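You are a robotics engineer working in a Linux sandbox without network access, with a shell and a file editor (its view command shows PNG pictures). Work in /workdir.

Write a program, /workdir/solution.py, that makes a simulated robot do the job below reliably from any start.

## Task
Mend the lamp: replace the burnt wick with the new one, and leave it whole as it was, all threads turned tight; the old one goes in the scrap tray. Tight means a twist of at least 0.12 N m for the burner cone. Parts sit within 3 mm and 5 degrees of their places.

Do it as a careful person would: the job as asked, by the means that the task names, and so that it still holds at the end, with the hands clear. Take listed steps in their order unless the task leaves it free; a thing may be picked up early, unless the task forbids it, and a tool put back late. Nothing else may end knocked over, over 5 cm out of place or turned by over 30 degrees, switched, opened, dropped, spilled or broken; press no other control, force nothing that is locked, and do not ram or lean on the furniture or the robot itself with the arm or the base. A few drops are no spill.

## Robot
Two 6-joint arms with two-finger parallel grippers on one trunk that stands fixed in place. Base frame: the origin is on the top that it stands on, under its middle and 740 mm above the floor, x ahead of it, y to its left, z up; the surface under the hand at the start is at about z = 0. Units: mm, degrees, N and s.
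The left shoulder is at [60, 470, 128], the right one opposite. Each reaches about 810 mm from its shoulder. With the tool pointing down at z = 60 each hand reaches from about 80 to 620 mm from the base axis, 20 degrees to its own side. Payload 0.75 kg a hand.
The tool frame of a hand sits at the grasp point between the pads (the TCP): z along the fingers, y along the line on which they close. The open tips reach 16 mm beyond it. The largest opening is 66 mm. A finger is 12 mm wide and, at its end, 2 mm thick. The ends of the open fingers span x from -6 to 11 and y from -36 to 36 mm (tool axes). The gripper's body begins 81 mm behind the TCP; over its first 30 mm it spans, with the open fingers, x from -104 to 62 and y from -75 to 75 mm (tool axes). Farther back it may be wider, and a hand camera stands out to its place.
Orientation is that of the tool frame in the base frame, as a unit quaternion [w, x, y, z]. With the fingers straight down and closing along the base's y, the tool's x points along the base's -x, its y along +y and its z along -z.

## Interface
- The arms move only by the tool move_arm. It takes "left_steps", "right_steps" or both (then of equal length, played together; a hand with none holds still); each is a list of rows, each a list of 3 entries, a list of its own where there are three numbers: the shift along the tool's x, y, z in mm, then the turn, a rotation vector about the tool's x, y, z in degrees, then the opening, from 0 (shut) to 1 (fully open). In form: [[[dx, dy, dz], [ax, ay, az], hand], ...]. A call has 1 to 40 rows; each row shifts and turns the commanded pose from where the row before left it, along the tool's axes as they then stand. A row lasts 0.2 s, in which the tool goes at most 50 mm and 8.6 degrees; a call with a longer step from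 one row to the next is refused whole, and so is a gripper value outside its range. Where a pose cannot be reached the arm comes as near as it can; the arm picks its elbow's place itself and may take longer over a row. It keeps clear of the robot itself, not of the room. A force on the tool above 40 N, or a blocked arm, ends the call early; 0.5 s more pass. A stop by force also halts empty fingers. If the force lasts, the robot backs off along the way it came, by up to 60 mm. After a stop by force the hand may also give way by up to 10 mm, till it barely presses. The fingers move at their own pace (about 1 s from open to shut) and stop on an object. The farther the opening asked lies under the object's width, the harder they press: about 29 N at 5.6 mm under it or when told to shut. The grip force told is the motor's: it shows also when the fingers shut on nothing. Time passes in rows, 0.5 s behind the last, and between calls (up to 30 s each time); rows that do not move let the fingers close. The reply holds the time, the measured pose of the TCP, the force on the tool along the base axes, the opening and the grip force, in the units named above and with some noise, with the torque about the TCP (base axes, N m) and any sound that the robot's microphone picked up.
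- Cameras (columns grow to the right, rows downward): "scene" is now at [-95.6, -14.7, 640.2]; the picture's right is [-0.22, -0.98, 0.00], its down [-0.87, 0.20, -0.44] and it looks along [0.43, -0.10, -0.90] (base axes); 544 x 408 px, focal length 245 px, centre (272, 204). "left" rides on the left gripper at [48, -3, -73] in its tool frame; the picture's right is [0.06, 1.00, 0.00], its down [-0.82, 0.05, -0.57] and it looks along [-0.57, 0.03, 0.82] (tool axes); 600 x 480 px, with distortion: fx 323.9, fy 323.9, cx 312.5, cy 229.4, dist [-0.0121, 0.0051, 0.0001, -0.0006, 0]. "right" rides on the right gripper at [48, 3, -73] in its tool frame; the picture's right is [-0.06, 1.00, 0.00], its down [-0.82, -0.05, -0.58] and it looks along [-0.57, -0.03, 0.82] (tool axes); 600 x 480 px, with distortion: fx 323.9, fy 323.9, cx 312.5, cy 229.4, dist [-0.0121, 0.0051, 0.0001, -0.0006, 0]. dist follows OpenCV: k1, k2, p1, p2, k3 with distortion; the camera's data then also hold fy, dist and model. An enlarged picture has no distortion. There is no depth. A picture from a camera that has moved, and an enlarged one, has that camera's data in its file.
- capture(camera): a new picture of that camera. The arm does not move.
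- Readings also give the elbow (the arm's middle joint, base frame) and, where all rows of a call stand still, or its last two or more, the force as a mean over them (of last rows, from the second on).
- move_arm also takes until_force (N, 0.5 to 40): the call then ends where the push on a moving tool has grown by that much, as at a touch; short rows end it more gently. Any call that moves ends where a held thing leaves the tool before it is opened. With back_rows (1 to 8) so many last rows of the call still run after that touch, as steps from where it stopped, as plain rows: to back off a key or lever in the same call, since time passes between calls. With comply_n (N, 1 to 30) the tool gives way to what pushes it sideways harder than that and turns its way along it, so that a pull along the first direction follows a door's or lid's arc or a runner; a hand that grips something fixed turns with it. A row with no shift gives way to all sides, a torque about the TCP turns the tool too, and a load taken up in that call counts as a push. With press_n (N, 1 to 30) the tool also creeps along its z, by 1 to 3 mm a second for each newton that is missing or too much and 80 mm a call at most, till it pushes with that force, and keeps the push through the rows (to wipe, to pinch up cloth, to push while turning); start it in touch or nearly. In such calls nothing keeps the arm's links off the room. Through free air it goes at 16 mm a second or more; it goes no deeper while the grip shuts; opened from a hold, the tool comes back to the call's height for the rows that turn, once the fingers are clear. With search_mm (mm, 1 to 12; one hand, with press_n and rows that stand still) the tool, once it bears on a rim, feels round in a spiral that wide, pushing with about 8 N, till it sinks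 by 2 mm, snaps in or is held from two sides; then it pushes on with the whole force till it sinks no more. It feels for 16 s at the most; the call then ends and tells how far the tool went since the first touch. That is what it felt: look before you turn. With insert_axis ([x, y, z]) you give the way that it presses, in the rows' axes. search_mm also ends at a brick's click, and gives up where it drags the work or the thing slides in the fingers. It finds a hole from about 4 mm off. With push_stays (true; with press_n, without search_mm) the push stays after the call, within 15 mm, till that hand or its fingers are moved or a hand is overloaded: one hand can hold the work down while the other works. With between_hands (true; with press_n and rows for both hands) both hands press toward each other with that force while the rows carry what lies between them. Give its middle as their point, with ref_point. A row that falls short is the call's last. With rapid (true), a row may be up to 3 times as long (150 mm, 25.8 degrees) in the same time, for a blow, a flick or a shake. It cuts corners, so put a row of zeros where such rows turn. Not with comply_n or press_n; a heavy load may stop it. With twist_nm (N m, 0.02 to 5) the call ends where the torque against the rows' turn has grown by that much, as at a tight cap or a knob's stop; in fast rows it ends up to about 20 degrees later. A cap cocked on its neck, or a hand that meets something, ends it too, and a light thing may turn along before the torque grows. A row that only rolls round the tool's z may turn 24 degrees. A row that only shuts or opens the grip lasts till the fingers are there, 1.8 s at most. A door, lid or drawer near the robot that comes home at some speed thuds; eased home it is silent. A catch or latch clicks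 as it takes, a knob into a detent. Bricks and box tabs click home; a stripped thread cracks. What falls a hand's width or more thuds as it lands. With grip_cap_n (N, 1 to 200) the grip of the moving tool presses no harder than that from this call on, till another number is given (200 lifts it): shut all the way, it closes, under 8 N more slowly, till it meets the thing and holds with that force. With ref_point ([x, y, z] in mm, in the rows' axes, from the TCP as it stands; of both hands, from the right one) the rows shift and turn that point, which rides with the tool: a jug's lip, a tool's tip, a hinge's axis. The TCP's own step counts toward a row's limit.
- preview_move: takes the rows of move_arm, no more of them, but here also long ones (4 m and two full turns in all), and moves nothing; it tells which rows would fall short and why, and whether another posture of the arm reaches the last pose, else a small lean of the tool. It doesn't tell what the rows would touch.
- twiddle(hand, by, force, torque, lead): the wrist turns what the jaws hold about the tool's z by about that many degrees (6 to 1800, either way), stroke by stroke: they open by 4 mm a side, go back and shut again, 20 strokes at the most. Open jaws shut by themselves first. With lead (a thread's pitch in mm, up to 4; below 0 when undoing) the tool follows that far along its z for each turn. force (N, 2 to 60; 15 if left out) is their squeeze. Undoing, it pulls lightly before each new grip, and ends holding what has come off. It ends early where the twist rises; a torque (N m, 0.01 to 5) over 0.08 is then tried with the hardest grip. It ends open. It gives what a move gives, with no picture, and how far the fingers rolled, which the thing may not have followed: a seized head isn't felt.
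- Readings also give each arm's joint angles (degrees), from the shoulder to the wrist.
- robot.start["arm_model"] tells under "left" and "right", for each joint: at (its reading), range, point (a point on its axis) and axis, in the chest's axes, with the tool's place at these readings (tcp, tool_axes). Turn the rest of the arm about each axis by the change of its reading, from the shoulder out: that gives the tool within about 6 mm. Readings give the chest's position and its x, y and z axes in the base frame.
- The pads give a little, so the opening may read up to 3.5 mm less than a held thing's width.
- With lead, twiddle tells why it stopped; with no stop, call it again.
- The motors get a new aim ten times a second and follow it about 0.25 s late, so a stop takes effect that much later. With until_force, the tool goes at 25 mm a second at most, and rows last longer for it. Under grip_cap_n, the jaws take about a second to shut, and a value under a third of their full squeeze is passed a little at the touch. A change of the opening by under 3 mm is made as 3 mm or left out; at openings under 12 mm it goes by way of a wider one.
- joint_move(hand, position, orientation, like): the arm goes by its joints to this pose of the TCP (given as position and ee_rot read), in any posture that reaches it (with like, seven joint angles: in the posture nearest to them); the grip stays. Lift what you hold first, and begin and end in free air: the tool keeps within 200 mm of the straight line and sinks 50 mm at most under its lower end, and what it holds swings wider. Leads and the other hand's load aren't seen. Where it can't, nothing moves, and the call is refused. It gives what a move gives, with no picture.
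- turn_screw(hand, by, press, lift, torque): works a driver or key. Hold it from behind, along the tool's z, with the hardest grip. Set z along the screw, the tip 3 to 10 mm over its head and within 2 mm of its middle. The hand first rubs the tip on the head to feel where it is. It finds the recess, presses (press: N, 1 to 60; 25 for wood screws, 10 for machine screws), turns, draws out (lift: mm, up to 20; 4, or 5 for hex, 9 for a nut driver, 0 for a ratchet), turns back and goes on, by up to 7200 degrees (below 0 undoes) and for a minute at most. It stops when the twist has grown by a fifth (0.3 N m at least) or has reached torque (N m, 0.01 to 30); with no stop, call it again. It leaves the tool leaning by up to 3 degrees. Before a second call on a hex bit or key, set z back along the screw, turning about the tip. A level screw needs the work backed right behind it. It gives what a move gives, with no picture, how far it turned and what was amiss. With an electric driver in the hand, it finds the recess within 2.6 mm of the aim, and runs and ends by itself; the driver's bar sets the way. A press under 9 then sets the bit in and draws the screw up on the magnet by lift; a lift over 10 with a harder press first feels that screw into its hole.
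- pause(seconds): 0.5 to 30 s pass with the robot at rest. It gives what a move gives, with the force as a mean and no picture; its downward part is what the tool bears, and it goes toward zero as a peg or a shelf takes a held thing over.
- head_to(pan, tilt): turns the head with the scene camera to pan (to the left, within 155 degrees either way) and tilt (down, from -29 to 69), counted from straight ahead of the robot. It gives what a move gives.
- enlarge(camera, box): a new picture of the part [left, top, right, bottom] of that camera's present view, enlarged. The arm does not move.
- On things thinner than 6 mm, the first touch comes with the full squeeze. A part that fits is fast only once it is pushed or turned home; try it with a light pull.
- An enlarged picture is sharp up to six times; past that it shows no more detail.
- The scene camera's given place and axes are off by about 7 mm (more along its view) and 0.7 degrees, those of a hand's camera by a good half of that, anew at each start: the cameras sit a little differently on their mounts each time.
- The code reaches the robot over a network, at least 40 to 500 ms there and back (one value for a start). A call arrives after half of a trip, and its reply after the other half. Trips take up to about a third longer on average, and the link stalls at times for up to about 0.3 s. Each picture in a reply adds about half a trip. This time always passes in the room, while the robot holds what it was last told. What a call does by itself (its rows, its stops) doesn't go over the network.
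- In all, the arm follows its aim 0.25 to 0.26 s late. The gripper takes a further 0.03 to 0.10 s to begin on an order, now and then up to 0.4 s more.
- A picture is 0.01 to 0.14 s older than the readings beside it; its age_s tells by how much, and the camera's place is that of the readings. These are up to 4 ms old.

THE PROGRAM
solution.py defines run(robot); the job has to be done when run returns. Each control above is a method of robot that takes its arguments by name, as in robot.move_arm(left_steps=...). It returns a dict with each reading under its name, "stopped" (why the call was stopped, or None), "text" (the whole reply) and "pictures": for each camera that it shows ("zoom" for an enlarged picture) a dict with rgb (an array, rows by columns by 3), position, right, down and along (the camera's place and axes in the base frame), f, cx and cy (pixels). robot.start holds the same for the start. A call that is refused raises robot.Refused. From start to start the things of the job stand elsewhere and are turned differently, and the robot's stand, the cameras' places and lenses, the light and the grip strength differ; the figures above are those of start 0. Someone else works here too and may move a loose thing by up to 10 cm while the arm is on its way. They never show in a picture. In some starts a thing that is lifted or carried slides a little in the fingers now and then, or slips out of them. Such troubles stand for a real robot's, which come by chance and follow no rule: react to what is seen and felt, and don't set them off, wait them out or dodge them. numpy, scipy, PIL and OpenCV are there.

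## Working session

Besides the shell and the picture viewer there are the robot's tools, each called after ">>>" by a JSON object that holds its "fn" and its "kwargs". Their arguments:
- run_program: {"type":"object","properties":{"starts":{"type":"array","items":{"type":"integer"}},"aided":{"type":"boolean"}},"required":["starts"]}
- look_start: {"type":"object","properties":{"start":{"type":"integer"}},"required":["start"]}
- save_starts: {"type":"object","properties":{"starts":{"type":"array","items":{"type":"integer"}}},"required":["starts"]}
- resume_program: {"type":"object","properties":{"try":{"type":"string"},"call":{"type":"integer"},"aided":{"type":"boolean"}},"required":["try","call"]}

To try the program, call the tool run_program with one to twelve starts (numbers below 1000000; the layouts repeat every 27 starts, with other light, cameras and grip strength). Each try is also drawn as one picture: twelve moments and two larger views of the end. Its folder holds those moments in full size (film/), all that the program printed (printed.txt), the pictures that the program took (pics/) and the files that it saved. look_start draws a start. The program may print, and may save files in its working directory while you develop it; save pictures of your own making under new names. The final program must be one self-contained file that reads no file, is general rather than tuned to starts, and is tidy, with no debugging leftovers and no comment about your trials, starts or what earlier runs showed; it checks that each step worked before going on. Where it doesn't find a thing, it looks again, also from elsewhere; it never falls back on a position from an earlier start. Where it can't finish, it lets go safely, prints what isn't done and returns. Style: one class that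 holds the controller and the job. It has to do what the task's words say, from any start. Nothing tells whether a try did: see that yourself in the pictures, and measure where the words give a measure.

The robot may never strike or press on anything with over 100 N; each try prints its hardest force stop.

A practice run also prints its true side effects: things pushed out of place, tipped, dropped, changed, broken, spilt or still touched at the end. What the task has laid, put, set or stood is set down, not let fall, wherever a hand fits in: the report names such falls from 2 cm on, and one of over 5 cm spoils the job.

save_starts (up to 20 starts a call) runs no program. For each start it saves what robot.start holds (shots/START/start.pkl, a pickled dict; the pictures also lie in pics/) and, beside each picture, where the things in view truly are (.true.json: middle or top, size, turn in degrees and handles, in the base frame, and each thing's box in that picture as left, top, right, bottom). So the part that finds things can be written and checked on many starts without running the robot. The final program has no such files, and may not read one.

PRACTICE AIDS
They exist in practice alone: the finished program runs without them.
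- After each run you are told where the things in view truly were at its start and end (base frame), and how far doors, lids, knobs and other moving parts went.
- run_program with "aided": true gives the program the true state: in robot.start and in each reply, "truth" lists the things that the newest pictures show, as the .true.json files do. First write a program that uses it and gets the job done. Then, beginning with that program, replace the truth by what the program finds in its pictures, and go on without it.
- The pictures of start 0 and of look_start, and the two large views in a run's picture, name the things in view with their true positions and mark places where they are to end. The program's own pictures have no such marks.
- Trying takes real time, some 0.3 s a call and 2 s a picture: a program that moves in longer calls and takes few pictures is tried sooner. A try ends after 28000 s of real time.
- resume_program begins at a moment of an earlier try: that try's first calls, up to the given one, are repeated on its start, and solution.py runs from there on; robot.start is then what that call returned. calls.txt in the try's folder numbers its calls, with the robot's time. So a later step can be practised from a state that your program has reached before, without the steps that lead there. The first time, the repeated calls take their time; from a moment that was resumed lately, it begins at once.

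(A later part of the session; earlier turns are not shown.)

```bash
cd /workdir && cat src/a_head.py src/b_motion.py
```

```text
"""Replace the burnt wick of an oil lamp with a two-armed robot.

Shade, chimney and burner cone are taken off and stood on the table, the burnt
wick goes into the scrap tray, the new one into the socket, and the lamp is put
together again. The arms' readings are some degrees off, so outlines of the
parts are fitted to the pictures, and one Kalman filter learns both where the
parts are and how arms and cameras err. Units: mm, N, s; angles in degrees.
"""
from itertools import product
from types import SimpleNamespace

import cv2
import numpy as np
from scipy.spatial.transform import Rotation

HANDS = ("left", "right")
UP = np.array([0.0, 0.0, 1.0])

# The arm: links, safe joint ranges, and how far a command must lead a joint.
UPPER_ARM, UPPER_ARM_BEND, FOREARM, HAND = 305.84, 11.218, 300.0, 199.7
JOINT_LOW = np.array([-170.0, -70.0, 20.0, -110.0, 15.0, -165.0])
JOINT_HIGH = np.array([170.0, 66.0, 165.0, 110.0, 122.0, 165.0])
FRICTION_LEAD = np.array([0.16, 0.68, 0.42, 0.3, 0.24, 0.17])
WEIGHT_LEAD = np.array([0.0, -0.5, 0.1, 0.0, -0.15, 0.0])
DEAD_BAND = np.array([0.1, 0.0, 0.0, 0.2, 0.0, 0.5])  # smaller corrections would only overshoot
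STIFFNESS = np.array([2.5, 2.6, 3.3, 0.8, 1.3, 0.3])  # N m per degree
JOINT_PACE = np.array([6.0, 5.0, 5.0, 7.0, 6.0, 8.0])  # degrees per row
FULL_OPENING = 66.0
MAST_TOP = np.array([-100.0, 0.0, 640.0])

# Turned parts as profiles of (radius, height, surface up to this point).
WICK = [(0, 0, ""), (4, 0, "brass"), (4.5, 17.8, "brass"), (8.2, 17.8, "brass"), (8.2, 21, "brass"),
        (5.8, 21, "brass"), (5.8, 42.3, "brass"), (4.5, 42.3, "brass"), (4.4, 50.5, "white"),
        (3.6, 52, "white"), (0, 52, "white")]
PROFILES = {
    "lamp": [
        [(0, 0, ""), (56, 0, "blue"), (56, 6, "blue"), (43, 10.6, "blue"), (21, 18.6, "blue"),
         (16.7, 28, "blue"), (20.3, 38, "blue"), (40.4, 46.6, "blue"), (46.2, 54, "blue"),
         (46.2, 71.5, "blue"), (40, 78.6, "blue"), (17.7, 91, "blue"), (16.7, 96, "blue"),
         (16, 107.6, "brass"), (26, 109.5, "dark"), (26.4, 122, "dark"), (0, 122, "brass")],
        [(44.6, 125, ""), (56.7, 125, "brass"), (56.7, 134, "brass"), (55, 134, "brass"),
         (55, 127, "brass"), (45, 126.7, "brass"), (44.6, 125, "dark")]],
    "shade": [
        [(52.8, 0, ""), (52.8, 12, "white"), (52, 19, "white"), (49.2, 31, "white"), (44.7, 41.3, "white"),
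         (36.7, 52.7, "white"), (28.5, 59.5, "white"), (27, 63, "white"), (27, 76, "white"),
         (24.1, 76, "white"), (0, 76, "plain")]],
    "chimney": [
        [(21, 0, ""), (23, 10, "glass"), (26.6, 22, "glass"), (28.9, 39, "glass"), (26.5, 50, "glass"),
         (20, 68, "glass"), (17.2, 85, "glass"), (17.1, 125, "glass"), (15.5, 125, "glass rim")]],
    "cone": [
        [(0, 0, ""), (12.2, 0, "dark"), (16.7, 0, "brass"), (16.7, 21.5, "brass"), (16.2, 23.7, "brass"),
         (14.2, 28.6, "brass"), (9.1, 32, "brass"), (7.25, 32, "brass"), (0, 32, "dark")]],
    "new wick": [WICK],
    "burnt wick": [[(r, z, "dark") for r, z, _ in WICK]]}

# For each part: the height of its foot on the lamp and how far above that it enters its seat; the gap
# and the tilt within which it counts as seated; the height, width and force at which it is gripped.
PARTS = {name: SimpleNamespace(**dict(zip(("seat", "entry", "gap", "tilt", "grip", "width", "squeeze"), numbers)))
         for name, *numbers in (("burnt wick", 100, 18, 5, 4, 36, 11.8, 20),
                                ("new wick", 100, 18, 5, 4, 36, 11.8, 20),
                                ("cone", 112, 6, 1.5, 5, 17, 34, 200),
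                                ("chimney", 112, 10, 4, 2, 106, 34, 200),
                                ("shade", 127, 7, 2.3, 2, 69.5, 53, 200))}
THREAD_PITCH, THREAD_LENGTH = 2.0, 4.0
THREAD_ANGLE = 360 * THREAD_LENGTH / THREAD_PITCH
TIGHT_TWIST = 0.24  # N m as read, of which up to 0.06 is the friction of the wrist
TURNING_HEIGHT = 145.5  # of the grasp point on the seated cone; lower down the fingertips would meet the lamp
TRAY_FLOOR = 4.0
LYING = {"new wick": 97, "burnt wick": 97, "cone": 90, "chimney": 97}  # tilt of a part that has fallen over
CONE_TILTS = (125, 180)  # the cone may also come to rest on its dome
LEANS = (-135, -95, -48, -42, -30, -20, -10, 0, 10, 20, 28, 40, 52, 58, 95, 135)  # of the fingers against a part's axis
REGRIP_COST = 10.0
STEPS = [("shade", "table"), ("chimney", "table"), ("cone", "table"), ("burnt wick", "tray"),
         ("new wick", "lamp"), ("cone", "lamp"), ("chimney", "lamp"), ("shade", "lamp")]

# Square things as faces: half length, (y, z) of two long sides, tint inside against outside.
FACES = {
    "tray": [(65, (-50, 22), (50, 22), (1, 0)), (61.5, (-46.5, 22), (46.5, 22), (-1, 0))],
    "block": [(45, (-19, 27), (19, 27), (0.3, 1))],
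    "leaflet": [(210, (-96, 2), (57, 265), (1, 0.1))]}
BYSTANDERS = ("leaflet", "block")  # only to be kept clear of

# The part of the table on which things are sought: x and y limits.
BENCH = (-40, 480), (-380, 560)
CELL = {"lamp": 80, "leaflet": 80, "tray": 160, "block": 160}

# How a surface differs from the table in brightness and warmth.
TINT = {"plain": (0, 0), "white": (4.5, 0.5), "brass": (-0.7, 5.5), "blue": (-1.5, -4),
        "dark": (-5, 0), "glass": (1, 0), "glass rim": (2, 0)}


class LampMender:
    """Moves the arms, watches the parts and does the job.

    A LookupError(thing, what happened) is a mishap after which the thing is
    sought again and the step is tried anew; a RuntimeError ends the job.
    """

    def __init__(self, robot):
        self.robot = robot
        self.state, self.covariance, self.slot = np.zeros(0), np.zeros((0, 0)), {}
        self.things, self.shapes, self.on_lamp, self.lamp_hand = {}, dict(PROFILES), [], None
        self.taken_from = {name: [] for name in PARTS}
        self.shoulder, self.mount, self.joints = {}, {}, {}
        for hand, side in zip(HANDS, (1, -1)):
            self.shoulder[hand] = np.add(robot.start["chest position"], robot.start["arm_model"][hand]["point"][1])
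            lens_axes = np.array([(0.0599 * side, 0.9982, 0), (-0.8165, 0.049 * side, -0.5753),
                                  (-0.5743, 0.0344 * side, 0.818)])
            self.mount[hand] = np.array([47.85, -2.9 * side, -72.95]), Rotation.from_matrix(lens_axes.T).as_matrix()
            self.track(hand, np.zeros(12), [1, 1, 1.2, 2, 2.5, 2] + [3, 2.5, 4.5] + [0.35] * 3)
        self.track("scene", np.zeros(6), [5] * 3 + [0.5] * 3)
        self.take_in(robot.start)
        self.opening = {hand: 1.0 for hand in HANDS}
        self.way = {hand: np.zeros(6) for hand in HANDS}
        self.command, self.goal, self.last_look = dict(self.joints), dict(self.joints), dict(self.joints)

    # ------------------------------------------------------------- kinematics

    @staticmethod
    def about(axis, degrees):
        """Rotation matrices about the x, y or z axis (0, 1, 2)."""
        angle = np.radians(degrees)
        i, j = (axis + 1) % 3, (axis + 2) % 3
        matrix = np.zeros(np.shape(angle) + (3, 3))
        matrix[..., axis, axis] = 1
        matrix[..., i, i] = matrix[..., j, j] = np.cos(angle)
        matrix[..., j, i], matrix[..., i, j] = np.sin(angle), -np.sin(angle)
        return matrix

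    @staticmethod
    def turned(vector):
        """Rotation matrix of a rotation vector."""
        return cv2.Rodrigues(np.radians(np.asarray(vector, float)))[0]

    def links(self, hand, joints):
        """Elbow, wrist, grasp point and tool axes for (arrays of) joint angles."""
        q = np.moveaxis(np.asarray(joints, float), -1, 0)
        waist = self.about(2, q[0])
        elbow = self.shoulder[hand] + UPPER_ARM * (waist @ self.about(1, q[1] + UPPER_ARM_BEND))[..., 2]
        forearm = waist @ self.about(1, q[1] + q[2])
        wrist = elbow + FOREARM * forearm[..., 2]
        axes = forearm @ self.about(2, q[3]) @ self.about(1, q[4]) @ self.about(2, q[5])
        return elbow, wrist, wrist + HAND * axes[..., 2], axes

    def solve(self, hand, point, axes):
        """Joint angles for (arrays of) tool poses; NaN where out of reach."""
        wrist = point - HAND * axes[..., 2] - self.shoulder[hand]
        span = np.linalg.norm(wrist, axis=-1)
        lean = np.arccos(wrist[..., 2] / span)
        with np.errstate(invalid="ignore"):
            upper = lean - np.arccos((span ** 2 + UPPER_ARM ** 2 - FOREARM ** 2) / (2 * span * UPPER_ARM))
            fore = lean + np.arccos((span ** 2 + FOREARM ** 2 - UPPER_ARM ** 2) / (2 * span * FOREARM))
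            waist, upper, fore = np.degrees([np.arctan2(wrist[..., 1], wrist[..., 0]), upper, fore])
            rest = self.about(1, -fore) @ self.about(2, -waist) @ axes
            roll, pitch, spin = np.degrees([np.arctan2(rest[..., 1, 2], rest[..., 0, 2]),
                                            np.arccos(rest[..., 2, 2]),
                                            np.arctan2(rest[..., 2, 1], -rest[..., 2, 0])])
        upper = upper - UPPER_ARM_BEND
        return np.stack([waist, upper, fore - upper, roll, pitch, spin], -1)

    def pointing_down(self, heading, lean=0.0):
        """Tool axes with the camera looking toward heading and the fingers leaning that way."""
        return self.about(2, heading) @ self.about(1, 180 - np.asarray(lean, float))

    def offsets(self, hand, state=None):
        """What has to be added to a hand's joint readings to get the true angles."""
        return (self.state if state is None else state)[self.slot[hand]][:6]

    def tool(self, hand, joints=None, state=None):
        """True grasp point and tool axes, by default as the hand stands now."""
        joints = self.joints[hand] if joints is None else joints
        return self.links(hand, joints + self.offsets(hand, state))[2:]

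    def joints_for(self, hand, point, axes):
        """Joint readings at which the tool truly has this pose."""
        return self.solve(hand, point, axes) - self.offsets(hand)

    @staticmethod
    def within_range(joints, slack=0.0):
        return np.all((joints > JOINT_LOW - slack) & (joints < JOINT_HIGH + slack), axis=-1)

    # ----------------------------------------------------------------- motion

    def take_in(self, reply):
        """Keep the readings of a reply."""
        self.reading = reply
        for hand in HANDS:
            w, x, y, z = reply[hand + "_ee_rot"]
            self.joints[hand] = self.solve(hand, np.array(reply[hand + "_position"], float),
                                           Rotation.from_quat([x, y, z, w]).as_matrix())
        return reply

    def width(self, hand):
        return self.reading[hand + "_grip_width"]

    def pressing(self, hand):
        return self.reading[hand + "_contact_force"][2]

    def held(self, hand):
        return next((name for name, thing in self.things.items() if thing.hand == hand), None)

    def play(self, hand, commands, **options):
        """Send commanded joint angles as rows; tell whether they all ran."""
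        rows = []
        point, axes = self.links(hand, self.command[hand])[2:]
        for next_point, next_axes in zip(*self.links(hand, commands)[2:]):
            turn = Rotation.from_matrix(axes.T @ next_axes).as_rotvec(degrees=True)
            pieces = int(max(np.linalg.norm(next_point - point) / 48, np.linalg.norm(turn) / 8.4)) + 1
            shift = (next_point - point) / pieces
            for _ in range(pieces):
                rows.append([(axes.T @ shift).tolist(), (turn / pieces).tolist(), self.opening[hand]])
                axes = axes @ self.turned(turn / pieces)
            point, axes = next_point, next_axes
        self.command[hand] = commands[-1]
        for first in range(0, len(rows), 40):
            reply = self.take_in(self.robot.move_arm(**{hand + "_steps": rows[first:first + 40]}, **options))
            done = not reply["stopped"] and "out of reach" not in reply["text"]
            if not done:
                self.command[hand] = self.joints[hand] + WEIGHT_LEAD
            name = self.held(hand)
            if name and self.width(hand) < max(0.6 * PARTS[name].width, PARTS[name].width - 12):
                del self.things[name]
                raise LookupError(name, "has slipped out of the fingers")
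            if not done:
                return False
        return True

    def follow(self, hand, path, free=True, gain=1.0, rest=1, **options):
        """Lead the joints along a path of readings, making up for their friction.

        After a move through free air the lead is known again, so the record of
        the commanded pose is set from the readings; in touch it is left alone.
        """
        commands, before = [], self.joints[hand] if free else self.goal[hand]
        lead = self.command[hand] - before
        for joints in path:
            moving = np.abs(joints - before) > 0.025
            self.way[hand] = np.where(moving, np.sign(joints - before), self.way[hand])
            full = WEIGHT_LEAD + FRICTION_LEAD * self.way[hand]
            lead = np.where(moving, lead + gain * (full - lead), lead)
            before = np.where(moving, joints, before)
            commands.append(joints + lead)
        self.goal[hand] = path[-1]
        done = self.play(hand, np.array(commands + commands[-1:] * rest), **options)
        if not done:
            self.way[hand] = np.zeros(6)
        if free or not done:
            self.anchor(hand)
        return done

    def anchor(self, hand):
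        self.goal[hand] = self.joints[hand]
        self.command[hand] = self.joints[hand] + WEIGHT_LEAD + FRICTION_LEAD * self.way[hand]

    @staticmethod
    def easing(steps):
        """Shares of a way at which rows end: at least that many, slow at both ends."""
        count = int(np.ceil(steps)) + 2
        speed = np.minimum(np.minimum(np.arange(count) + 1, count - np.arange(count)), 3)
        return np.cumsum(speed) / speed.sum()

    def straight(self, hand, point, axes, step, start=None):
        """Joint readings along a straight line to a true pose."""
        from_point, from_axes = self.tool(hand, start)
        turn = Rotation.from_matrix(axes @ from_axes.T).as_rotvec(degrees=True)
        shares = self.easing(max(np.linalg.norm(point - from_point) / step, np.linalg.norm(turn) / 5))
        path = self.joints_for(hand, from_point + np.outer(shares, point - from_point),
                               Rotation.from_rotvec(np.outer(shares, turn), degrees=True).as_matrix() @ from_axes)
        if not self.within_range(path, 3.5).all():
            raise RuntimeError(f"the {hand} hand cannot reach where it has to go")
        return path

    def move(self, hand, point, axes=None, step=15.0, within=None, tip=(0, 0, 0)):
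        """Go straight to a true pose, and correct till the tip is within so many mm."""
        axes = self.tool(hand)[1] if axes is None else axes
        done = self.follow(hand, self.straight(hand, point, axes, step))
        for _ in range(4 if within else 0):
            now_point, now_axes = self.tool(hand)
            if not done or now_point[2] > point[2] + 6 and self.pressing(hand) > 20:
                raise LookupError("lamp", f"or something else has stopped the {hand} hand")
            if np.linalg.norm(now_point - point + (now_axes - axes) @ tip) < within:
                break
            done = self.follow(hand, [self.joints_for(hand, point, axes)], gain=0.8)

    def fingers(self, hand, opening, **options):
        """Open or shut the fingers to so many mm and tell how wide they stand."""
        self.opening[hand] = float(np.clip(opening / FULL_OPENING, 0, 1))
        self.play(hand, np.array([self.command[hand]] * 3), **options)
        return self.width(hand)

    def push_lead(self, hand, force):
        """How far the commands must lead the joints for the tool to push with a force."""
        nudged = self.links(hand, self.joints[hand] + 0.01 * np.eye(6))[2] - self.links(hand, self.joints[hand])[2]
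        torque = nudged @ force / np.radians(10)
        return WEIGHT_LEAD + FRICTION_LEAD * np.tanh(torque / 0.5) + torque / STIFFNESS

    def relax(self, hand):
        """Take back the command till the tool no longer pushes on what it touches."""
        self.play(hand, np.array([self.joints[hand] + WEIGHT_LEAD] * 2))
        self.way[hand], self.goal[hand] = np.zeros(6), self.joints[hand]

    def rise(self, hand, height, step=12.0):
        self.move(hand, self.tool(hand)[0] + height * UP, step=step)

    def feel_down(self, hand, point, axes, beyond):
        """Sink step by step to a pose and on, till the tool stalls; tell how far above the pose it stands."""
        for height in np.arange(self.tool(hand)[0][2] - point[2] - 2.5, -beyond, -2.5):
            joints, goal = self.joints_for(hand, point + height * UP, axes), self.goal[hand]
            done = self.follow(hand, [np.where(np.abs(joints - goal) < DEAD_BAND, goal, joints)], free=False)
            lag = self.tool(hand)[0][2] - point[2] - height
            if lag > (3.5 if self.pressing(hand) > 9 else 6.5) or not done:
                break
            if lag < 1.0:
                self.anchor(hand)
        return self.tool(hand)[0][2] - point[2]
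```

```bash
cd /workdir && cat src/d_plan.py; cat dbg.py; cat fin.py; cat build.py; cat exp.py
```

```text
    # ---------------------------------------------------------------- planning

    def hand_points(self, hand, opening):
        """Points on the fingers, the gripper's body and what it holds, in the tool frame."""
        points = [(x, side * (opening / 2 + y), 16.7 - depth)
                  for depth, side in product((0, 6, 14, 24, 36, 50, 65, 80), (1, -1))
                  for x, y in product((-2 - 0.17 * depth, 9 + 0.23 * depth), (0, 2 + 0.3 * depth))]
        for x, y, z in product(np.linspace(-104, 62, 7), np.linspace(-75, 75, 7), (-81, -111, -160)):
            if z == -81 or abs(y) == 75 or abs(x + 21) == 83:
                rounded = 110 / max(np.hypot(x, y), 110)
                points.append((x * rounded, y * rounded, z))
        if self.held(hand):
            point, axes = self.local_pose(self.held(hand))
            points += [point + axes @ (r * np.cos(angle), r * np.sin(angle), z)
                       for r, z in self.bands(self.held(hand))[0].reshape(-1, 2)[::3]
                       for angle in np.radians(np.arange(0, 360, 45))]
        return np.array(points)

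    def distance(self, name, points):
        """About how far points are from a thing; below zero inside it or under an overhang."""
        point, axes = self.pose(name)
        x, y, z = np.moveaxis((points - point) @ axes, -1, 0)
        if name in FACES:
            half, (y0, z0), (y1, z1), _ = FACES[name][0]
            above = ((z - z0) * (y1 - y0) - (y - y0) * (z1 - z0)) / np.hypot(y1 - y0, z1 - z0)
            return np.max([np.abs(x) - half, y0 - y, y - y1, z - z1, above], axis=0)
        radius, nearest = np.hypot(x, y), np.inf
        for r0, z0, r1, z1 in self.bands(name)[0]:
            if z1 > z0:
                nearest = np.minimum(nearest, np.maximum(radius - max(r0, r1), np.maximum(-z, z - z1)))
        return nearest

    def room(self, points, ignore=()):
        """How far points are from the robot's trunk and from all that stands on the table."""
        x, y, z = np.moveaxis(points, -1, 0)
        gaps = [np.hypot(x - MAST_TOP[0] * z / MAST_TOP[2], y) - 25, np.maximum(np.hypot(x, y) - 55, z - 105)]
        gaps += [np.maximum(np.hypot(x - at[0], y - at[1]) - 110, z - at[2]) for at in self.shoulder.values()]
        gaps += [self.distance(name, points) for name, thing in self.things.items()
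                 if not thing.hand and name not in ignore]
        return np.min(gaps, axis=0)

    @staticmethod
    def brink(points):
        """What speaks against having a part at points near the table's edge, over which it could roll."""
        return 0.03 * np.maximum(BENCH[0][0] + 220 - points[:, 0], 0)

    def clearance(self, hand, joints, opening, ignore=()):
        """Least room round the arm, its hand and its load, for arrays of joint readings.

        The table counts for the gripper's body, and for all of the hand unless it is ignored.
        """
        elbow, wrist, point, axes = self.links(hand, joints + self.offsets(hand))
        own = self.hand_points(hand, opening)
        points = point[..., None, :] + own @ np.swapaxes(axes, -1, -2)
        share = np.linspace(0, 1, 7)[:, None]
        arm = np.concatenate([elbow[..., None, :] + share * (end - elbow)[..., None, :]
                              for end in (wrist, (elbow + self.shoulder[hand]) / 2)], axis=-2)
        low = points[..., own[:, 2] < -80 if "table" in ignore else slice(None), 2]
        return np.min([self.room(points, ignore).min(-1), self.room(arm, ignore).min(-1) - 45, low.min(-1)], axis=0)

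    @staticmethod
    def choices(*ranges):
        """All combinations of some ranges, as one array for each."""
        return np.reshape(np.meshgrid(*ranges), (len(ranges), -1))

    def choose(self, hand, points, axes, rises, opening, ignore, costs=0.0):
        """Cost and index of the best of some tool poses, from which the tool must also rise so far."""
        joints = self.joints_for(hand, points[:, None] + np.outer(rises, UP), axes[:, None])
        slack = np.minimum(joints - JOINT_LOW, JOINT_HIGH - joints)
        cramped = np.maximum(1 - slack / (20, 8, 45, 40, 8, 20), 0) ** 2
        costs = costs + 4 * cramped.sum(-1).max(-1) + np.abs(joints[:, 0]) @ (0, 0, 0, 0.01, 0, 0.003)
        costs = np.where(self.within_range(joints).all(1), costs, np.inf)
        best = np.inf, 0
        for index in np.argsort(costs):
            if costs[index] >= best[0]:
                break
            room = self.clearance(hand, joints[index], opening, ignore).min()
            if room > 3:
                best = min(best, (costs[index] + np.interp(room, (3, 9, 13, 25), (50, 3, 1, 0)), index))
        return best

    def travel(self, hand, goal):
        """Go to joint readings by the quickest way that keeps clear of everything."""
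        start, detours = self.joints[hand], []
        for joints in (start, goal):
            point, axes = self.tool(hand, joints)
            raised = self.joints_for(hand, point + np.outer((30, 70, 120, 180, 250), UP), axes)
            drawn_in = [np.r_[joints[0], arm, joints[5]] for arm in ((-27, 90, 0, 117), (-5, 70, 0, 115))]
            swung = [np.r_[share * joints[0], joints[1:]] for share in (1.15, 0.88, 0.72)]
            detours.append([joints, *raised[self.within_range(raised)], *drawn_in, *swung])
        ways = [self.through([start, first, second, goal]) for first, second in product(*detours)]
        best = np.inf, None
        for path in sorted(ways, key=len):
            if len(path) < best[0]:
                room = self.clearance(hand, np.vstack([start, path]), self.width(hand))
                points = self.tool(hand, np.vstack([start, path]))[0]
                wanted = [room[end] + 0.3 * np.linalg.norm(points - points[end], axis=1) for end in (0, -1)]
                cost = len(path) + 2 * np.max(np.minimum(np.minimum(*wanted), 30) - room)
                if cost < best[0] and room.min() > min(room[0], room[-1], 10) - 3:
                    best = cost, path
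        if best[1] is None:
            raise RuntimeError(f"the {hand} hand finds no clear way")
        if not self.follow(hand, best[1]):
            raise LookupError("lamp", f"or something else has stopped the {hand} hand")

    def through(self, corners):
        """Joint readings, row by row, along straight legs between corners."""
        legs = [a + np.outer(self.easing(np.abs((b - a) / JOINT_PACE).max()), b - a)
                for a, b in zip(corners, corners[1:]) if np.abs(b - a).max() > 1e-6]
        return np.vstack(legs or corners[-1:])

    def go(self, hand, point, axes):
        """Travel to a true pose, after the other arm has got out of the way."""
        for other in set(HANDS) - {hand}:
            self.stow(other)
        self.travel(hand, self.joints_for(hand, point, axes))

    def lookout(self, hand, inward, reach=180, height=360):
        """Joint readings for looking over the table from a waist turned inward by so much."""
        heading = -inward if hand == "left" else inward
        point = self.shoulder[hand] * (1, 1, 0) + self.about(2, heading) @ (reach, 0, height)
        return self.joints_for(hand, point, self.pointing_down(heading))

    def stow(self, hand):
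        if abs(self.tool(hand)[0][1]) < 380 or self.tool(hand)[0][2] < 300:
            self.travel(hand, self.lookout(hand, 20))

import pickle, copy, time, traceback, functools
np.set_printoptions(precision=1, suppress=True, linewidth=200)
LOG = open('log.txt', 'w')
def say(*a):
    print(*a, file=LOG, flush=True)


class Spy:
    def __init__(self, robot):
        self.robot, self.start, self.Refused = robot, robot.start, robot.Refused
        self.log, self.shots, self.truth = [('start', {}, self.lean(robot.start))], 0, {}
        self.note(robot.start)

    @staticmethod
    def lean(r):
        d = dict(r)
        d['pictures'] = {c: {a: b for a, b in p.items() if a != 'rgb'} for c, p in r.get('pictures', {}).items()}
        d.pop('arm_model', None)
        return d

    def note(self, r):
        for t in r.get('truth') or []:
            if 'centre' in t: self.truth[t['name']] = t

    def __getattr__(self, name):
        def call(**kw):
            r = getattr(self.robot, name)(**kw)
            self.log.append((name, kw, self.lean(r)))
            self.note(r)
            self.shots += bool(r.get('pictures'))
            if r.get('stopped') or name not in ('move_arm', 'capture', 'enlarge') or 'out of reach' in r['text'] or 'sound' in r['text'].lower():
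                say('   !! call', len(self.log) - 1, name, '|', r.get('stopped'), '|', ' '.join(l for l in r['text'].splitlines() if not l.startswith(('left_', 'right_', 'chest', 'head', 'clock')))[:300])
            return r
        return call


TRUE = {'lamp': 'blue lamp base', 'cone': 'burner cone', 'chimney': 'glass chimney', 'shade': 'lamp shade', 'tray': 'scrap tray'}
class Dev(LampMender):
    KEEP = ('state', 'covariance', 'slot', 'things', 'shapes', 'joints', 'on_lamp', 'lamp_hand')

    def __init__(self, robot):
        self.records = []
        super().__init__(Spy(robot))

    def stamp(self):
        return 'c%d t%.0f' % (len(self.robot.log) - 1, self.reading['clock'])

    def view_of(self, camera, picture):
        view = super().view_of(camera, picture)
        view.shot = self.robot.shots
        self.record(view, 'snap', ())
        return view

    def record(self, view, what, args):
        d = {k: copy.deepcopy(getattr(self, k)) for k in self.KEEP}
        d['reading'] = Spy.lean(self.reading)
        self.records.append(dict(self=d, shot=view.shot, camera=view.camera, what=what, args=args, call=len(self.robot.log) - 1, truth=dict(self.robot.truth)))

    def true_of(self, name):
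        t = self.robot.truth.get(TRUE.get(name, name))
        return 'true %s z%.0f tilt %s yaw %s' % (np.array(t['centre'][:2]), t['foot_top_z'][0], t['tilt'], t['yaw']) if t else ''

    def best_fit(self, *a):
        self.last_fit = super().best_fit(*a); return self.last_fit

    def sits(self, view, name):
        self.record(view, 'sits', (name,)); r = super().sits(view, name); f = self.last_fit
        say('     ', self.stamp(), 'shot', view.shot, 'sits', name, r, f and 'm%.2f q%.2f s%.0f d%s' % (f.merit, f.quality, f.strain, (f.state - self.state)[self.slot[name]]), self.true_of(name), '|', self.true_of('lamp')); return r

    def in_tray(self, hand, name):
        r = super().in_tray(hand, name); say('      in_tray', r, self.true_of(name)); return r

    def attempt(self, action, *a):
        def logged(*a):
            try: action(*a)
            except Exception: say(traceback.format_exc()); raise
        return super().attempt(logged, *a)

    def recover(self, name):
        say('  #### recover', name); return super().recover(name)

    def seat(self, hand, name, *a):
        self.checkpoint('seat_' + name.replace(' ', '')); r = super().seat(hand, name, *a); self.checkpoint('seated_' + name.replace(' ', '')); say('    SEAT', r); return r

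    def measure(self, view, name, *a, **k):
        self.record(view, 'measure', (name, a, k))
        self.last_fit = None
        before = self.local_pose(name)[0].copy() if name in self.things else 0
        ok = super().measure(view, name, *a, **k)
        f = self.last_fit
        extra = ''
        if name in self.things:
            extra = '%s d%s' % (self.where(name), self.local_pose(name)[0] - before)
            if self.things[name].hand: extra += ' inhand %s rot %s' % (self.local_pose(name)[0], self.state[self.slot[name]][3:5])
        say('     ', self.stamp(), 'shot', view.shot, 'rec', len(self.records) - 1, view.camera, 'measure', name, 'ok' if ok else 'NO', f and ('m%.2f q%.2f s%.0f' % (f.merit, f.quality, f.strain)), extra, self.true_of(name))
        return ok

    def search(self, views, name, *a, **k):
        t = time.time()
        found = super().search(views, name, *a, **k)
        say('     search', name, '%.0fs' % (time.time() - t), [(round(s, 2), p[0].round().tolist()) for s, p in found[:4]])
        return found

    def tell(self, hand, tag, aim=None):
        p, R = self.tool(hand)
        r = self.reading
        say('   ', self.stamp(), tag, hand, 'tcp', p, '' if aim is None else 'err %s' % (p - aim), 'F', r[hand + '_contact_force'], 'Tz', r[hand + '_ft_torque'][2], 'w', r[hand + '_grip_width'], 'q', self.joints[hand].round())

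    def move(self, hand, point, *a, **k):
        n = len(self.robot.log); r = super().move(hand, point, *a, **k); self.tell(hand, 'move*%d' % (len(self.robot.log) - n), point); return r

    def travel(self, hand, goal):
        super().travel(hand, goal); self.tell(hand, 'travel', self.tool(hand, goal)[0])

    def feel_down(self, hand, point, *a):
        self.feeling = point
        try: return super().feel_down(hand, point, *a)
        finally: self.feeling = None

    def follow(self, hand, *a, **k):
        r = super().follow(hand, *a, **k)
        if getattr(self, 'feeling', None) is not None: self.tell(hand, '  feel %.1f' % (self.tool(hand, a[0][-1])[0][2] - self.feeling[2]), self.feeling)
        return r

    def squeeze(self, hand, name):
        try: super().squeeze(hand, name)
        finally: self.tell(hand, 'squeeze %s' % self.reading[hand + '_grasp_force'])

    def relax(self, hand):
        r, p = self.reading, self.tool(hand)[0]; super().relax(hand)
        say('    relax: F', r[hand + '_contact_force'], 'Tz', r[hand + '_ft_torque'][2], 'moved', self.tool(hand)[0] - p)

    def turn(self, hand, by, *a, **k):
        r = super().turn(hand, by, *a, **k); self.tell(hand, 'turn %.0f %s -> %.0f %s tw%.2f' % (by, a, r.angle, r.done, r.twist))
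        if self.robot.truth: self.robot.capture(camera=hand); say('        ', self.true_of('lamp'), '|', self.true_of('cone'))
        return r

    def choose(self, hand, points, axes, *a):
        r = super().choose(hand, points, axes, *a); len(a[0]) == 2 and say('    choose', hand, '%.1f' % r[0], points[r[1]], 'z', axes[r[1]][:, 2].round(2).tolist()); return r

    def pick(self, name, g):
        say('    grasp', g.hand, '%.1f' % g.cost, 'z', g.axes[:, 2].round(2).tolist(), 'hover %.0f lift %.0f' % (g.hover, g.lift)); return super().pick(name, g)

    def bring(self, name, place):
        self.checkpoint('%s>%s' % (name.replace(' ', ''), place)); say('=====', self.stamp(), name, place); return super().bring(name, place)

    def dump(self):
        pickle.dump(dict(points=getattr(self, 'points', {}), log=self.robot.log, records=self.records, last={k: getattr(self, k) for k in self.KEEP}), open('log.pkl', 'wb'))

    def checkpoint(self, tag):
        d = copy.deepcopy({k: v for k, v in self.__dict__.items() if k not in ('robot', 'records', 'points', 'last_fit', 'reading')})
        d['reading'] = Spy.lean(self.reading)
        self.__dict__.setdefault('points', {})[tag] = (len(self.robot.log) - 1, d)

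    @classmethod
    def restore(cls, robot, blob):
        import base64, zlib
        self = cls.__new__(cls)
        self.__dict__.update(pickle.loads(zlib.decompress(base64.b64decode(blob))))
        self.robot, self.records = Spy(robot), []
        return self
def run(robot):
    LampMender(robot).mend()
import sys,glob
src=''.join(open(f).read() for f in sorted(glob.glob('src/*.py')))
open('core.py','w').write(src)
if len(sys.argv)>1: open('solution.py','w').write(src+''.join('\n\n'+open(f).read() for f in sys.argv[1:] if f!='final'))
def run(robot):
    m = Dev(robot)
    try:
        m.mend()
        print('finished', m.stamp())
    except Exception as e:
        say(traceback.format_exc()); print('FAILED', m.stamp(), repr(e))
    finally:
        m.dump()
```

```bash
cd /workdir && cat src/c_vision.py
```

```text
    # ------------------------------------------------------------- estimation

    def track(self, name, mean, sigma):
        """Give a name six or more numbers in the filter, forgetting what was known of it."""
        if name not in self.slot:
            self.slot[name] = np.arange(len(self.state), len(self.state) + len(mean))
            self.state = np.r_[self.state, mean]
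            self.covariance = np.pad(self.covariance, (0, len(mean)))
        slot = self.slot[name]
        self.state[slot] = mean
        self.covariance[slot, :] = self.covariance[:, slot] = 0
        self.doubt(name, sigma)

    def doubt(self, name, sigma):
        slot = self.slot[name][:len(sigma)]
        self.covariance[slot, slot] += np.square(sigma)

    def put(self, name, point, axes=None, hand=None, sigma=(10, 10, 0.1, 0.05, 0.05, 0)):
        """Record a thing at a pose in the base frame, or in a hand's tool frame."""
        self.things[name] = SimpleNamespace(axes=np.eye(3) if axes is None else axes, hand=hand)
        self.track(name, np.r_[point, 0, 0, 0], sigma)

    def local_pose(self, name, state=None):
        numbers = (self.state if state is None else state)[self.slot[name]]
        return numbers[:3], self.turned(numbers[3:]) @ self.things[name].axes

    def pose(self, name, state=None):
        """A thing's origin and axes in the base frame."""
        point, axes = self.local_pose(name, state)
        if self.things[name].hand:
            tool_point, tool_axes = self.tool(self.things[name].hand, state=state)
            return tool_point + tool_axes @ point, tool_axes @ axes
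        return point.copy(), axes

    def where(self, name):
        return self.pose(name)[0]

    def eye(self, view, state=None):
        """True place and axes of the camera that took a view."""
        error = (self.state if state is None else state)[self.slot[view.camera]][-6:]
        if view.camera == "scene":
            return view.point + error[:3], self.turned(error[3:]) @ view.axes
        point, axes = self.tool(view.camera, view.joints, state)
        mount_point, mount_axes = self.mount[view.camera]
        return point + axes @ (mount_point + error[:3]), axes @ self.turned(error[3:]) @ mount_axes

    # ---------------------------------------------------------------- pictures

    def view_of(self, camera, picture):
        """A picture with its lens, and its brightness and warmth as two channels."""
        root = np.sqrt(picture["rgb"].astype(np.float32) + 4)
        tint = np.dstack([root.mean(2), root[..., 0] - root[..., 2]])
        return SimpleNamespace(
            camera=camera, tint=cv2.GaussianBlur(tint, (0, 0), 0.8), slopes={},
            joints=self.joints.get(camera), width=self.width(camera) if camera in HANDS else None,
            size=np.array(tint.shape[1::-1]), point=np.array(picture["position"], float),
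            axes=Rotation.from_matrix(np.array([picture[k] for k in ("right", "down", "along")]).T).as_matrix(),
            focal=np.array([picture["f"], picture.get("fy", picture["f"])]),
            centre=np.array([picture["cx"], picture["cy"]]) - 0.5, lens=picture.get("dist", np.zeros(5)))

    def snap(self, camera):
        if camera in HANDS:
            moved = np.abs(self.joints[camera] - self.last_look[camera]).max()
            self.last_look[camera] = self.joints[camera]
            self.doubt(camera, np.full(6, min(0.03 + 0.006 * moved, 0.2)))
        return self.view_of(camera, self.robot.capture(camera=camera)["pictures"][camera])

    @staticmethod
    def pixels(view, points):
        """Where points, given in the camera's frame, show in the picture."""
        flat = np.clip(points[..., :2] / np.maximum(points[..., 2:], 1.0), -3, 3)
        x, y = flat[..., 0], flat[..., 1]
        k1, k2, p1, p2, k3 = view.lens
        r2 = x * x + y * y
        radial = 1 + r2 * (k1 + r2 * (k2 + r2 * k3))
        bent = np.stack([x * radial + 2 * p1 * x * y + p2 * (r2 + 2 * x * x),
                         y * radial + 2 * p2 * x * y + p1 * (r2 + 2 * y * y)], -1)
        return view.centre + view.focal * bent

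    def project(self, view, name, points, state=None):
        """Where points of a thing, given in its own frame, show in the picture."""
        eye_point, eye_axes = self.eye(view, state)
        point, axes = self.tool(view.camera, view.joints, state) if name == "fingers" else self.pose(name, state)
        return self.pixels(view, (points @ axes.T + point - eye_point) @ eye_axes)

    # ---------------------------------------------------------------- outlines

    @staticmethod
    def finger_corners(view, side):
        """Four corners along the outline of a finger, as its camera sees it."""
        y = view.width / 2
        return np.array([(15.96, y + 8.85, -13.3), (9.055, y - 1.5, 16.7), (9.055, y, 16.7),
                         (-1.8, y, 16.82), (-9.27, y, -28.18)]) * (1, side, 1)

    def in_sight(self, view, spots):
        """Which picture points lie inside the frame and beside the fingers."""
        seen = np.all((spots > 3) & (spots < view.size - 4), axis=-1)
        for side in (1, -1) if view.camera in HANDS else ():
            back, _, top, tip, root = self.project(view, "fingers", self.finger_corners(view, side))
            beyond = [side * (spots - a) @ ((b - a)[::-1] * (1, -1)) / np.linalg.norm(b - a)
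                      for a, b in ((top, back), (tip, top), (root, tip))]
            seen &= np.max(beyond, axis=0) > 3
        return seen

    @staticmethod
    def cast(bands, eye, rays):
        """First band of a turned part that each ray meets, and after how many ray lengths."""
        r0, z0, r1, z1 = bands.T
        rise = np.where(np.abs(z1 - z0) < 0.01, 0.01, z1 - z0)
        slope = (r1 - r0) / rise
        radius, growth = r0 + slope * (eye[2] - z0), slope * rays[:, 2:]
        a = (rays[:, :2] ** 2).sum(1, keepdims=True) - growth ** 2
        b = (rays[:, :2] @ eye[:2])[:, None] - radius * growth
        square = b * b - a * (eye[:2] @ eye[:2] - radius ** 2)
        reach = np.full(a.shape, 1e6)
        for sign in (1, -1):
            t = (sign * np.sqrt(np.abs(square)) - b) / (a + 1e-12)
            share = (eye[2] + t * rays[:, 2:] - z0) / rise
            reach = np.where((square >= 0) & (t > 0) & (share >= 0) & (share <= 1) & (t < reach), t, reach)
        return reach.argmin(1), reach.min(1)

    def bands(self, name):
        """The conical bands of a turned thing, with their surfaces."""
        pairs = [pair for line in self.shapes[name] for pair in zip(line, line[1:])]
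        return np.array([a[:2] + b[:2] for a, b in pairs], float), [b[2] for _, b in pairs]

    def contours(self, name, eye, spacing):
        """Points and tangents of all rims and flanks that may show as edges from an eye."""
        bands, surfaces = self.bands(name)
        points, tangents = [], []
        facing = []
        for (r0, z0, r1, z1), surface in zip(bands, surfaces):
            facing.append(lambda angle, r=r0, z=z0, dr=r1 - r0, dz=z1 - z0:
                          dz * (eye[0] * np.cos(angle) + eye[1] * np.sin(angle) - r) > dr * (eye[2] - z))
            cosine = (r0 + (r1 - r0) * (eye[2] - z0) / (z1 - z0 + 1e-9)) / (np.hypot(*eye[:2]) + 1e-9)
            for sign in (1, -1) if abs(cosine) < 1 else ():
                angle = np.arctan2(eye[1], eye[0]) + sign * np.arccos(cosine)
                ends = np.array([(r * np.cos(angle), r * np.sin(angle), z) for r, z in ((r0, z0), (r1, z1))])
                length = np.linalg.norm(ends[1] - ends[0])
                count = int(length / spacing) + 1
                points.append(ends[0] + np.outer((np.arange(count) + 0.5) / count, ends[1] - ends[0]))
                tangents.append(np.tile((ends[1] - ends[0]) / length, (count, 1)))
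        for k, band in enumerate(bands):
            joined = k + 1 < len(bands) and np.array_equal(bands[k + 1, :2], band[2:])
            opens = k == 0 or not np.array_equal(bands[k - 1, 2:], band[:2])
            for (r, z), inner in [(band[2:], joined)] + [(band[:2], False)] * opens:
                angle = np.linspace(0, 2 * np.pi, int(2 * np.pi * r / spacing) + 8 * (r > 0), endpoint=False)
                if inner and surfaces[k] == surfaces[k + 1]:
                    angle = angle[facing[k](angle) != facing[k + 1](angle)]
                points.append(np.c_[r * np.cos(angle), r * np.sin(angle), np.full(len(angle), z)])
                tangents.append(np.c_[-np.sin(angle), np.cos(angle), 0 * angle])
        return np.vstack(points), np.vstack(tangents)

    def surfaces_met(self, name, eye, rays):
        """Surface and distance at which rays from the eye first meet a turned thing.

        Glass counts only on the thing whose outline is being drawn.
        """
        met, nearest = np.full(len(rays), "plain", object), np.full(len(rays), 1e6)
        for other in self.things.keys() & self.shapes.keys():
            bands, surfaces = self.bands(other)
            solid = np.array([other == name or not s.startswith("glass") for s in surfaces])
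            if solid.any():
                point, axes = self.pose(other)
                band, reach = self.cast(bands[solid], (eye - point) @ axes, rays @ axes)
                met = np.where(reach < nearest, np.array(surfaces, object)[solid][band], met)
                nearest = np.minimum(reach, nearest)
        return met, nearest

    def outline(self, view, name):
        """The edges that a thing should show: points, tangents and the change in tint across them."""
        if name in FACES or name == "fingers":
            points, tangents, steps = self.wire_outline(view, name)
            outside = np.zeros(len(points))
        else:
            eye = self.eye(view)[0]
            point, axes = self.pose(name)
            size = self.bands(name)[0].max()
            spacing = min(5 * np.linalg.norm(eye - point) / view.focal[0], size / 25)
            points, tangents = self.contours(name, (eye - point) @ axes, max(spacing, size / 60))
            rays = points @ axes.T + point - eye
            distance = np.linalg.norm(rays, axis=1, keepdims=True)
            aside = np.cross(rays, tangents @ axes.T)
            aside *= 0.12 / (np.linalg.norm(aside, axis=1, keepdims=True) + 1e-9)
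            (back, back_at), (front, front_at) = (self.surfaces_met(name, eye, (rays + s * aside) / distance)
                                                  for s in (-1, 1))
            gaps = np.array([back_at, front_at]) - distance.T
            keep = (gaps.max(0) > -1.5) & (gaps.min(0) > -5) & (gaps.min(0) < 5) & (back != front)
            steps = np.array([np.subtract(TINT[b], TINT[a]) for a, b in zip(back, front)])
            outside = 1.0 * (front == "plain") - (back == "plain")
            points, tangents, steps, outside = points[keep], tangents[keep], steps[keep], outside[keep]
        if name != "fingers":
            seen = self.in_sight(view, self.project(view, name, points))
            points, tangents, steps, outside = points[seen], tangents[seen], steps[seen], outside[seen]
        return SimpleNamespace(name=name, points=points, tangents=tangents, outside=outside, full=70,
                               steps=steps / np.maximum(np.linalg.norm(steps, axis=1, keepdims=True), 1e-6))

    def wire_outline(self, view, name):
        """Points, tangents and steps in tint along the straight edges of a square thing or the fingers."""
        lines = []
        for side in (1, -1) if name == "fingers" else ():
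            back, thin, top, tip, root = self.finger_corners(view, side)
            lines += [(a, b, n, (side, 0)) for a, b, n in ((back, thin, 25), (top, tip, 8), (tip, root, 25))]
        for half, front, back, tint in FACES.get(name, ()):
            point, axes = self.pose(name)
            eye = (self.eye(view)[0] - point) @ axes
            corners = np.array([(-half, *front), (half, *front), (half, *back), (-half, *back)])
            for a, b in zip(corners, np.roll(corners, -1, axis=0)):
                wall_shows = name == "block" and np.cross(b - a, eye - a)[2] < 0
                flat = (1, 1, not wall_shows)
                lines.append((a * flat, b * flat, 24 // len(FACES[name]), np.negative(tint)))
        points, tangents, steps = [], [], []
        for a, b, count, step in lines:
            points += [a + share * (b - a) for share in (np.arange(count) + 1) / (count + 1)]
            tangents += [(b - a) / np.linalg.norm(b - a)] * count
            steps += [step] * count
        return np.array(points), np.array(tangents), np.array(steps, float)

    def on_picture(self, view, edges, state=None):
        """Picture points of an outline and the unit normals there."""
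        pairs = np.array([edges.points, edges.points + 0.01 * edges.tangents])
        spots, ahead = self.project(view, edges.name, pairs, state)
        along = ahead - spots
        return spots, along[:, ::-1] * (-1, 1) / (np.linalg.norm(along, axis=1, keepdims=True) + 1e-12)

    # ----------------------------------------------------------------- fitting

    @staticmethod
    def agreement(slope, steps):
        """How well slopes of tint bear out expected steps, from -1 to 1; no step expects any edge."""
        along = slope[..., 0] * steps[..., 0] + slope[..., 1] * steps[..., 1]
        strength = np.where(steps.any(-1), along, 0.5 * np.abs(slope[..., 0]))
        return strength, strength / (np.abs(strength) + 0.35)

    def matches(self, view, edges, radius, zoom=0.0, count=1):
        """Best scores and places of an outline, shifted within a radius (pixels) and enlarged by up to a share."""
        spots, normals = self.on_picture(view, edges)
        signed = np.flatnonzero(edges.steps.any(1))
        if len(signed) < 20:
            return []
        size = np.ptp(spots, axis=0).max()
        stride = 2 if size > 70 else 1
        if stride not in view.slopes:
            smooth = cv2.GaussianBlur(view.tint, (0, 0), 0.4 + 1.3 * (stride - 1))
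            slopes = np.dstack([np.gradient(smooth, axis=1), np.gradient(smooth, axis=0)]) * stride
            view.slopes[stride] = np.pad(slopes, ((160, 160), (160, 160), (0, 0)))
        shifts = np.arange(-int(min(radius, 150)), int(min(radius, 150)) + 1, stride)
        growths = np.arange(-int(zoom * size / 5), int(zoom * size / 5) + 1) * 5 / size
        zoomed = spots + np.multiply.outer(growths, spots - spots.mean(0))
        signed = signed[::len(signed) // 150 + 1]
        score = np.zeros((len(zoomed), len(shifts), len(shifts)), np.float32)
        for layer, k in product(range(len(zoomed)), signed):
            x, y = np.clip(np.round(zoomed[layer, k]), 0, view.size - 1).astype(int) + 160 + shifts[0]
            window = view.slopes[stride][y:y + len(shifts) * stride:stride, x:x + len(shifts) * stride:stride]
            strength = window @ np.float32(np.outer(normals[k], edges.steps[k]).ravel())
            score[layer] += strength / (np.abs(strength) + 0.35) / len(signed)
        found = []
        for _ in range(count):
            layer, row, column = np.unravel_index(score.argmax(), score.shape)
            found.append((score[layer, row, column], zoomed[layer] + (shifts[column], shifts[row])))
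            score[max(layer - 1, 0):layer + 2, max(row - 3, 0):row + 4, max(column - 3, 0):column + 4] = -1
        return found

    def nearest_edges(self, view, edges, spots, normals, spread):
        """For each outline point the offset to the likeliest edge along its normal, its weight and its sharpness.

        Shiny things are full of edges, so one with calm ground beyond it is preferred.
        """
        along = np.arange(-np.ceil(2.5 * spread) - 1, np.ceil(2.5 * spread) + 1.1, 0.5)

        def tint_at(offsets):
            line = np.float32(spots[:, None] + normals[:, None] * offsets[..., None])
            return cv2.remap(view.tint, line, None, cv2.INTER_CUBIC, borderMode=cv2.BORDER_REPLICATE)

        strength, score = self.agreement(2 * np.gradient(tint_at(along), axis=1), edges.steps[:, None])
        peak = (strength[:, 1:-1] >= strength[:, 2:]) & (strength[:, 1:-1] > strength[:, :-2])
        sharpness = peak * np.maximum(score[:, 1:-1], 0) * np.exp(-0.5 * (along[1:-1] / spread) ** 2)
        beyond = [tint_at(along[1:-1] + gap * edges.outside[:, None]) for gap in (2, 4, 6, 9)]
        weight = sharpness / (1 + np.square(np.ptp(beyond, axis=0) / 1.5).sum(-1))
        row, best = np.arange(len(spots)), weight.argmax(1)
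        before, top, after = (strength[row, best + k] for k in range(3))
        offset = along[best + 1] + 0.25 * (before - after) / np.minimum(before + after - 2 * top, -1e-6)
        return np.clip(offset, along[0], along[-1]), weight[row, best], sharpness[row, best]

    @staticmethod
    def picture_flaws(spots, normals, edges):
        """Edge shifts that blur, bloom and an imperfect model cause without any change of pose."""
        spread = 0.005 * (spots - spots.mean(0))
        return np.c_[0.25 * normals, normals * spread[:, :1], normals * spread[:, 1:], 0.3 * edges.steps[:, 0]]

    def fit(self, view, edges, aim, loose):
        """Lay an outline on the picture's edges, starting from the picture points `aim`.

        The thing's pose is given the extra doubt `loose`. Returns the quality of
        the fit and its normal equations, without changing the filter.
        """
        own = self.slot.get(edges.name, np.zeros(0, int))
        free = np.r_[self.slot[view.camera], own]
        prior = self.covariance[np.ix_(free, free)] + np.diag(np.r_[np.zeros(len(free) - len(own)), np.square(loose)])
        state = self.state.copy()
        for round_, spread in enumerate((2, 2, 3, 2.5, 2, 1.5, 1.2, 1, 1, 1)):
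            spots, normals = self.on_picture(view, edges, state)
            if round_ < 2:
                offset, weight = ((aim - spots) * normals).sum(1), np.ones(len(spots))
            else:
                offset, weight, sharpness = self.nearest_edges(view, edges, spots, normals, spread)
            if round_ in (0, 2, 6):
                slope = np.zeros((len(spots), len(free)))
                for column, index in enumerate(free):
                    nudged = state.copy()
                    nudged[index] += 0.01
                    shift = self.project(view, edges.name, edges.points, nudged) - spots
                    slope[:, column] = (shift * normals).sum(1) * 100
            weight_of = weight / (0.4 * spread) ** 2 * min(1.0, 60 / len(spots))
            flaws = self.picture_flaws(spots, normals, edges)
            weighted, flawed = slope.T * weight_of, flaws.T * weight_of
            weighted -= weighted @ flaws @ np.linalg.solve(flawed @ flaws + np.eye(flaws.shape[1]), flawed)
            matrix = weighted @ slope
            vector = weighted @ (offset + slope @ (state - self.state)[free])
            gain = np.linalg.solve(np.eye(len(free)) + matrix @ prior, vector)
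            state[free] = self.state[free] + prior @ gain
        quality, strain = sharpness[edges.steps.any(1)].mean(), gain @ prior @ gain
        return SimpleNamespace(merit=quality * self.share_seen(edges) - 0.003 * strain, quality=quality, strain=strain,
                               state=state, free=free, matrix=matrix, vector=vector, evidence=vector @ prior @ gain)

    def adopt(self, name, found, loose):
        """Put a fit into the filter; a thing that is clearly not where it was has moved."""
        free, unit = found.free, np.eye(len(found.free))
        prior = self.covariance[np.ix_(free, free)]
        unmoved = found.vector @ prior @ np.linalg.solve(unit + found.matrix @ prior, found.vector)
        if found.evidence - unmoved > 12:
            self.doubt(name, loose)
        gain = self.covariance[:, free] @ np.linalg.inv(unit + found.matrix @ self.covariance[np.ix_(free, free)])
        self.state = self.state + gain @ found.vector
        self.covariance = self.covariance - gain @ found.matrix @ self.covariance[free]
        self.covariance = (self.covariance + self.covariance.T) / 2

    @staticmethod
    def share_seen(edges):
        return np.sqrt(min(edges.steps.any(1).sum() / edges.full, 1))

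    def best_fit(self, view, name, radius, loose):
        """The best fit of a thing within a radius (pixels) of where it is believed to be, if it is in sight."""
        edges = self.outline(view, name)
        zoom = 0.14 if name == "fingers" else 0.04 + 0.01 * loose[2]
        fits = [self.fit(view, edges, aim, loose) for _, aim in self.matches(view, edges, radius, zoom, 3)]
        return max(fits, key=lambda fit: fit.merit, default=None)

    def measure(self, view, name, radius=25, loose=(15, 15, 0, 0, 0, 0), least=0.23):
        """Fit a thing near where it is believed to be; tell whether it was seen."""
        loose = () if name == "fingers" else loose
        found = self.best_fit(view, name, radius, loose)
        if not found or found.merit < least:
            return False
        self.adopt(name, found, loose)
        return True

    def search(self, views, name, stances, cell, area=BENCH):
        """Seek a thing all over an area, cell by cell; return scores and likely poses, the best first.

        Stances are the (height, axes) in which the thing may rest there.
        """
        loose = (cell, cell, 0, 0, 0, 15 * (len(stances) > 1))
        guesses, found = [], []
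        for view in views:
            for x, y in product(*(np.arange(low + cell / 2, high, cell) for low, high in area)):
                distance = np.linalg.norm(self.eye(view)[0] - (x, y, 50))
                radius = view.focal[0] * (0.6 * cell / distance + self.wobble(view))
                for height, axes in stances:
                    self.put(name, (x, y, height), axes)
                    edges = self.outline(view, name)
                    guesses += [(score * self.share_seen(edges), view, (x, y, height), axes, edges, aim)
                                for score, aim in self.matches(view, edges, radius)]
        for _, view, point, axes, edges, aim in sorted(guesses, key=lambda guess: -guess[0])[:40]:
            self.put(name, point, axes)
            pose = self.pose(name, self.fit(view, edges, aim, loose).state)
            if all(np.linalg.norm(pose[0] - other[0]) > 12 or np.trace(pose[1].T @ other[1]) < 2.9
                   for _, other in found):
                self.put(name, *pose)
                fits = [self.best_fit(each, name, 6 + each.focal[0] * self.wobble(each), loose) for each in views]
                merits = sorted([fit.merit for fit in fits if fit] + [0, 0])
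                found.append((merits[-1] + 0.5 * merits[-2], pose))
        del self.things[name]
        return sorted(found, key=lambda each: -each[0])

    def wobble(self, view):
        """How far, in radians, a camera's line of sight may be off."""
        slot = self.slot[view.camera]
        turns = np.zeros((3, len(slot)))
        for column, index in enumerate(slot):
            nudged = self.state.copy()
            nudged[index] += 1
            turns[:, column] = self.eye(view, nudged)[1][:, 2] - self.eye(view)[1][:, 2]
        return 2 * np.sqrt(np.trace(turns @ self.covariance[np.ix_(slot, slot)] @ turns.T))
```

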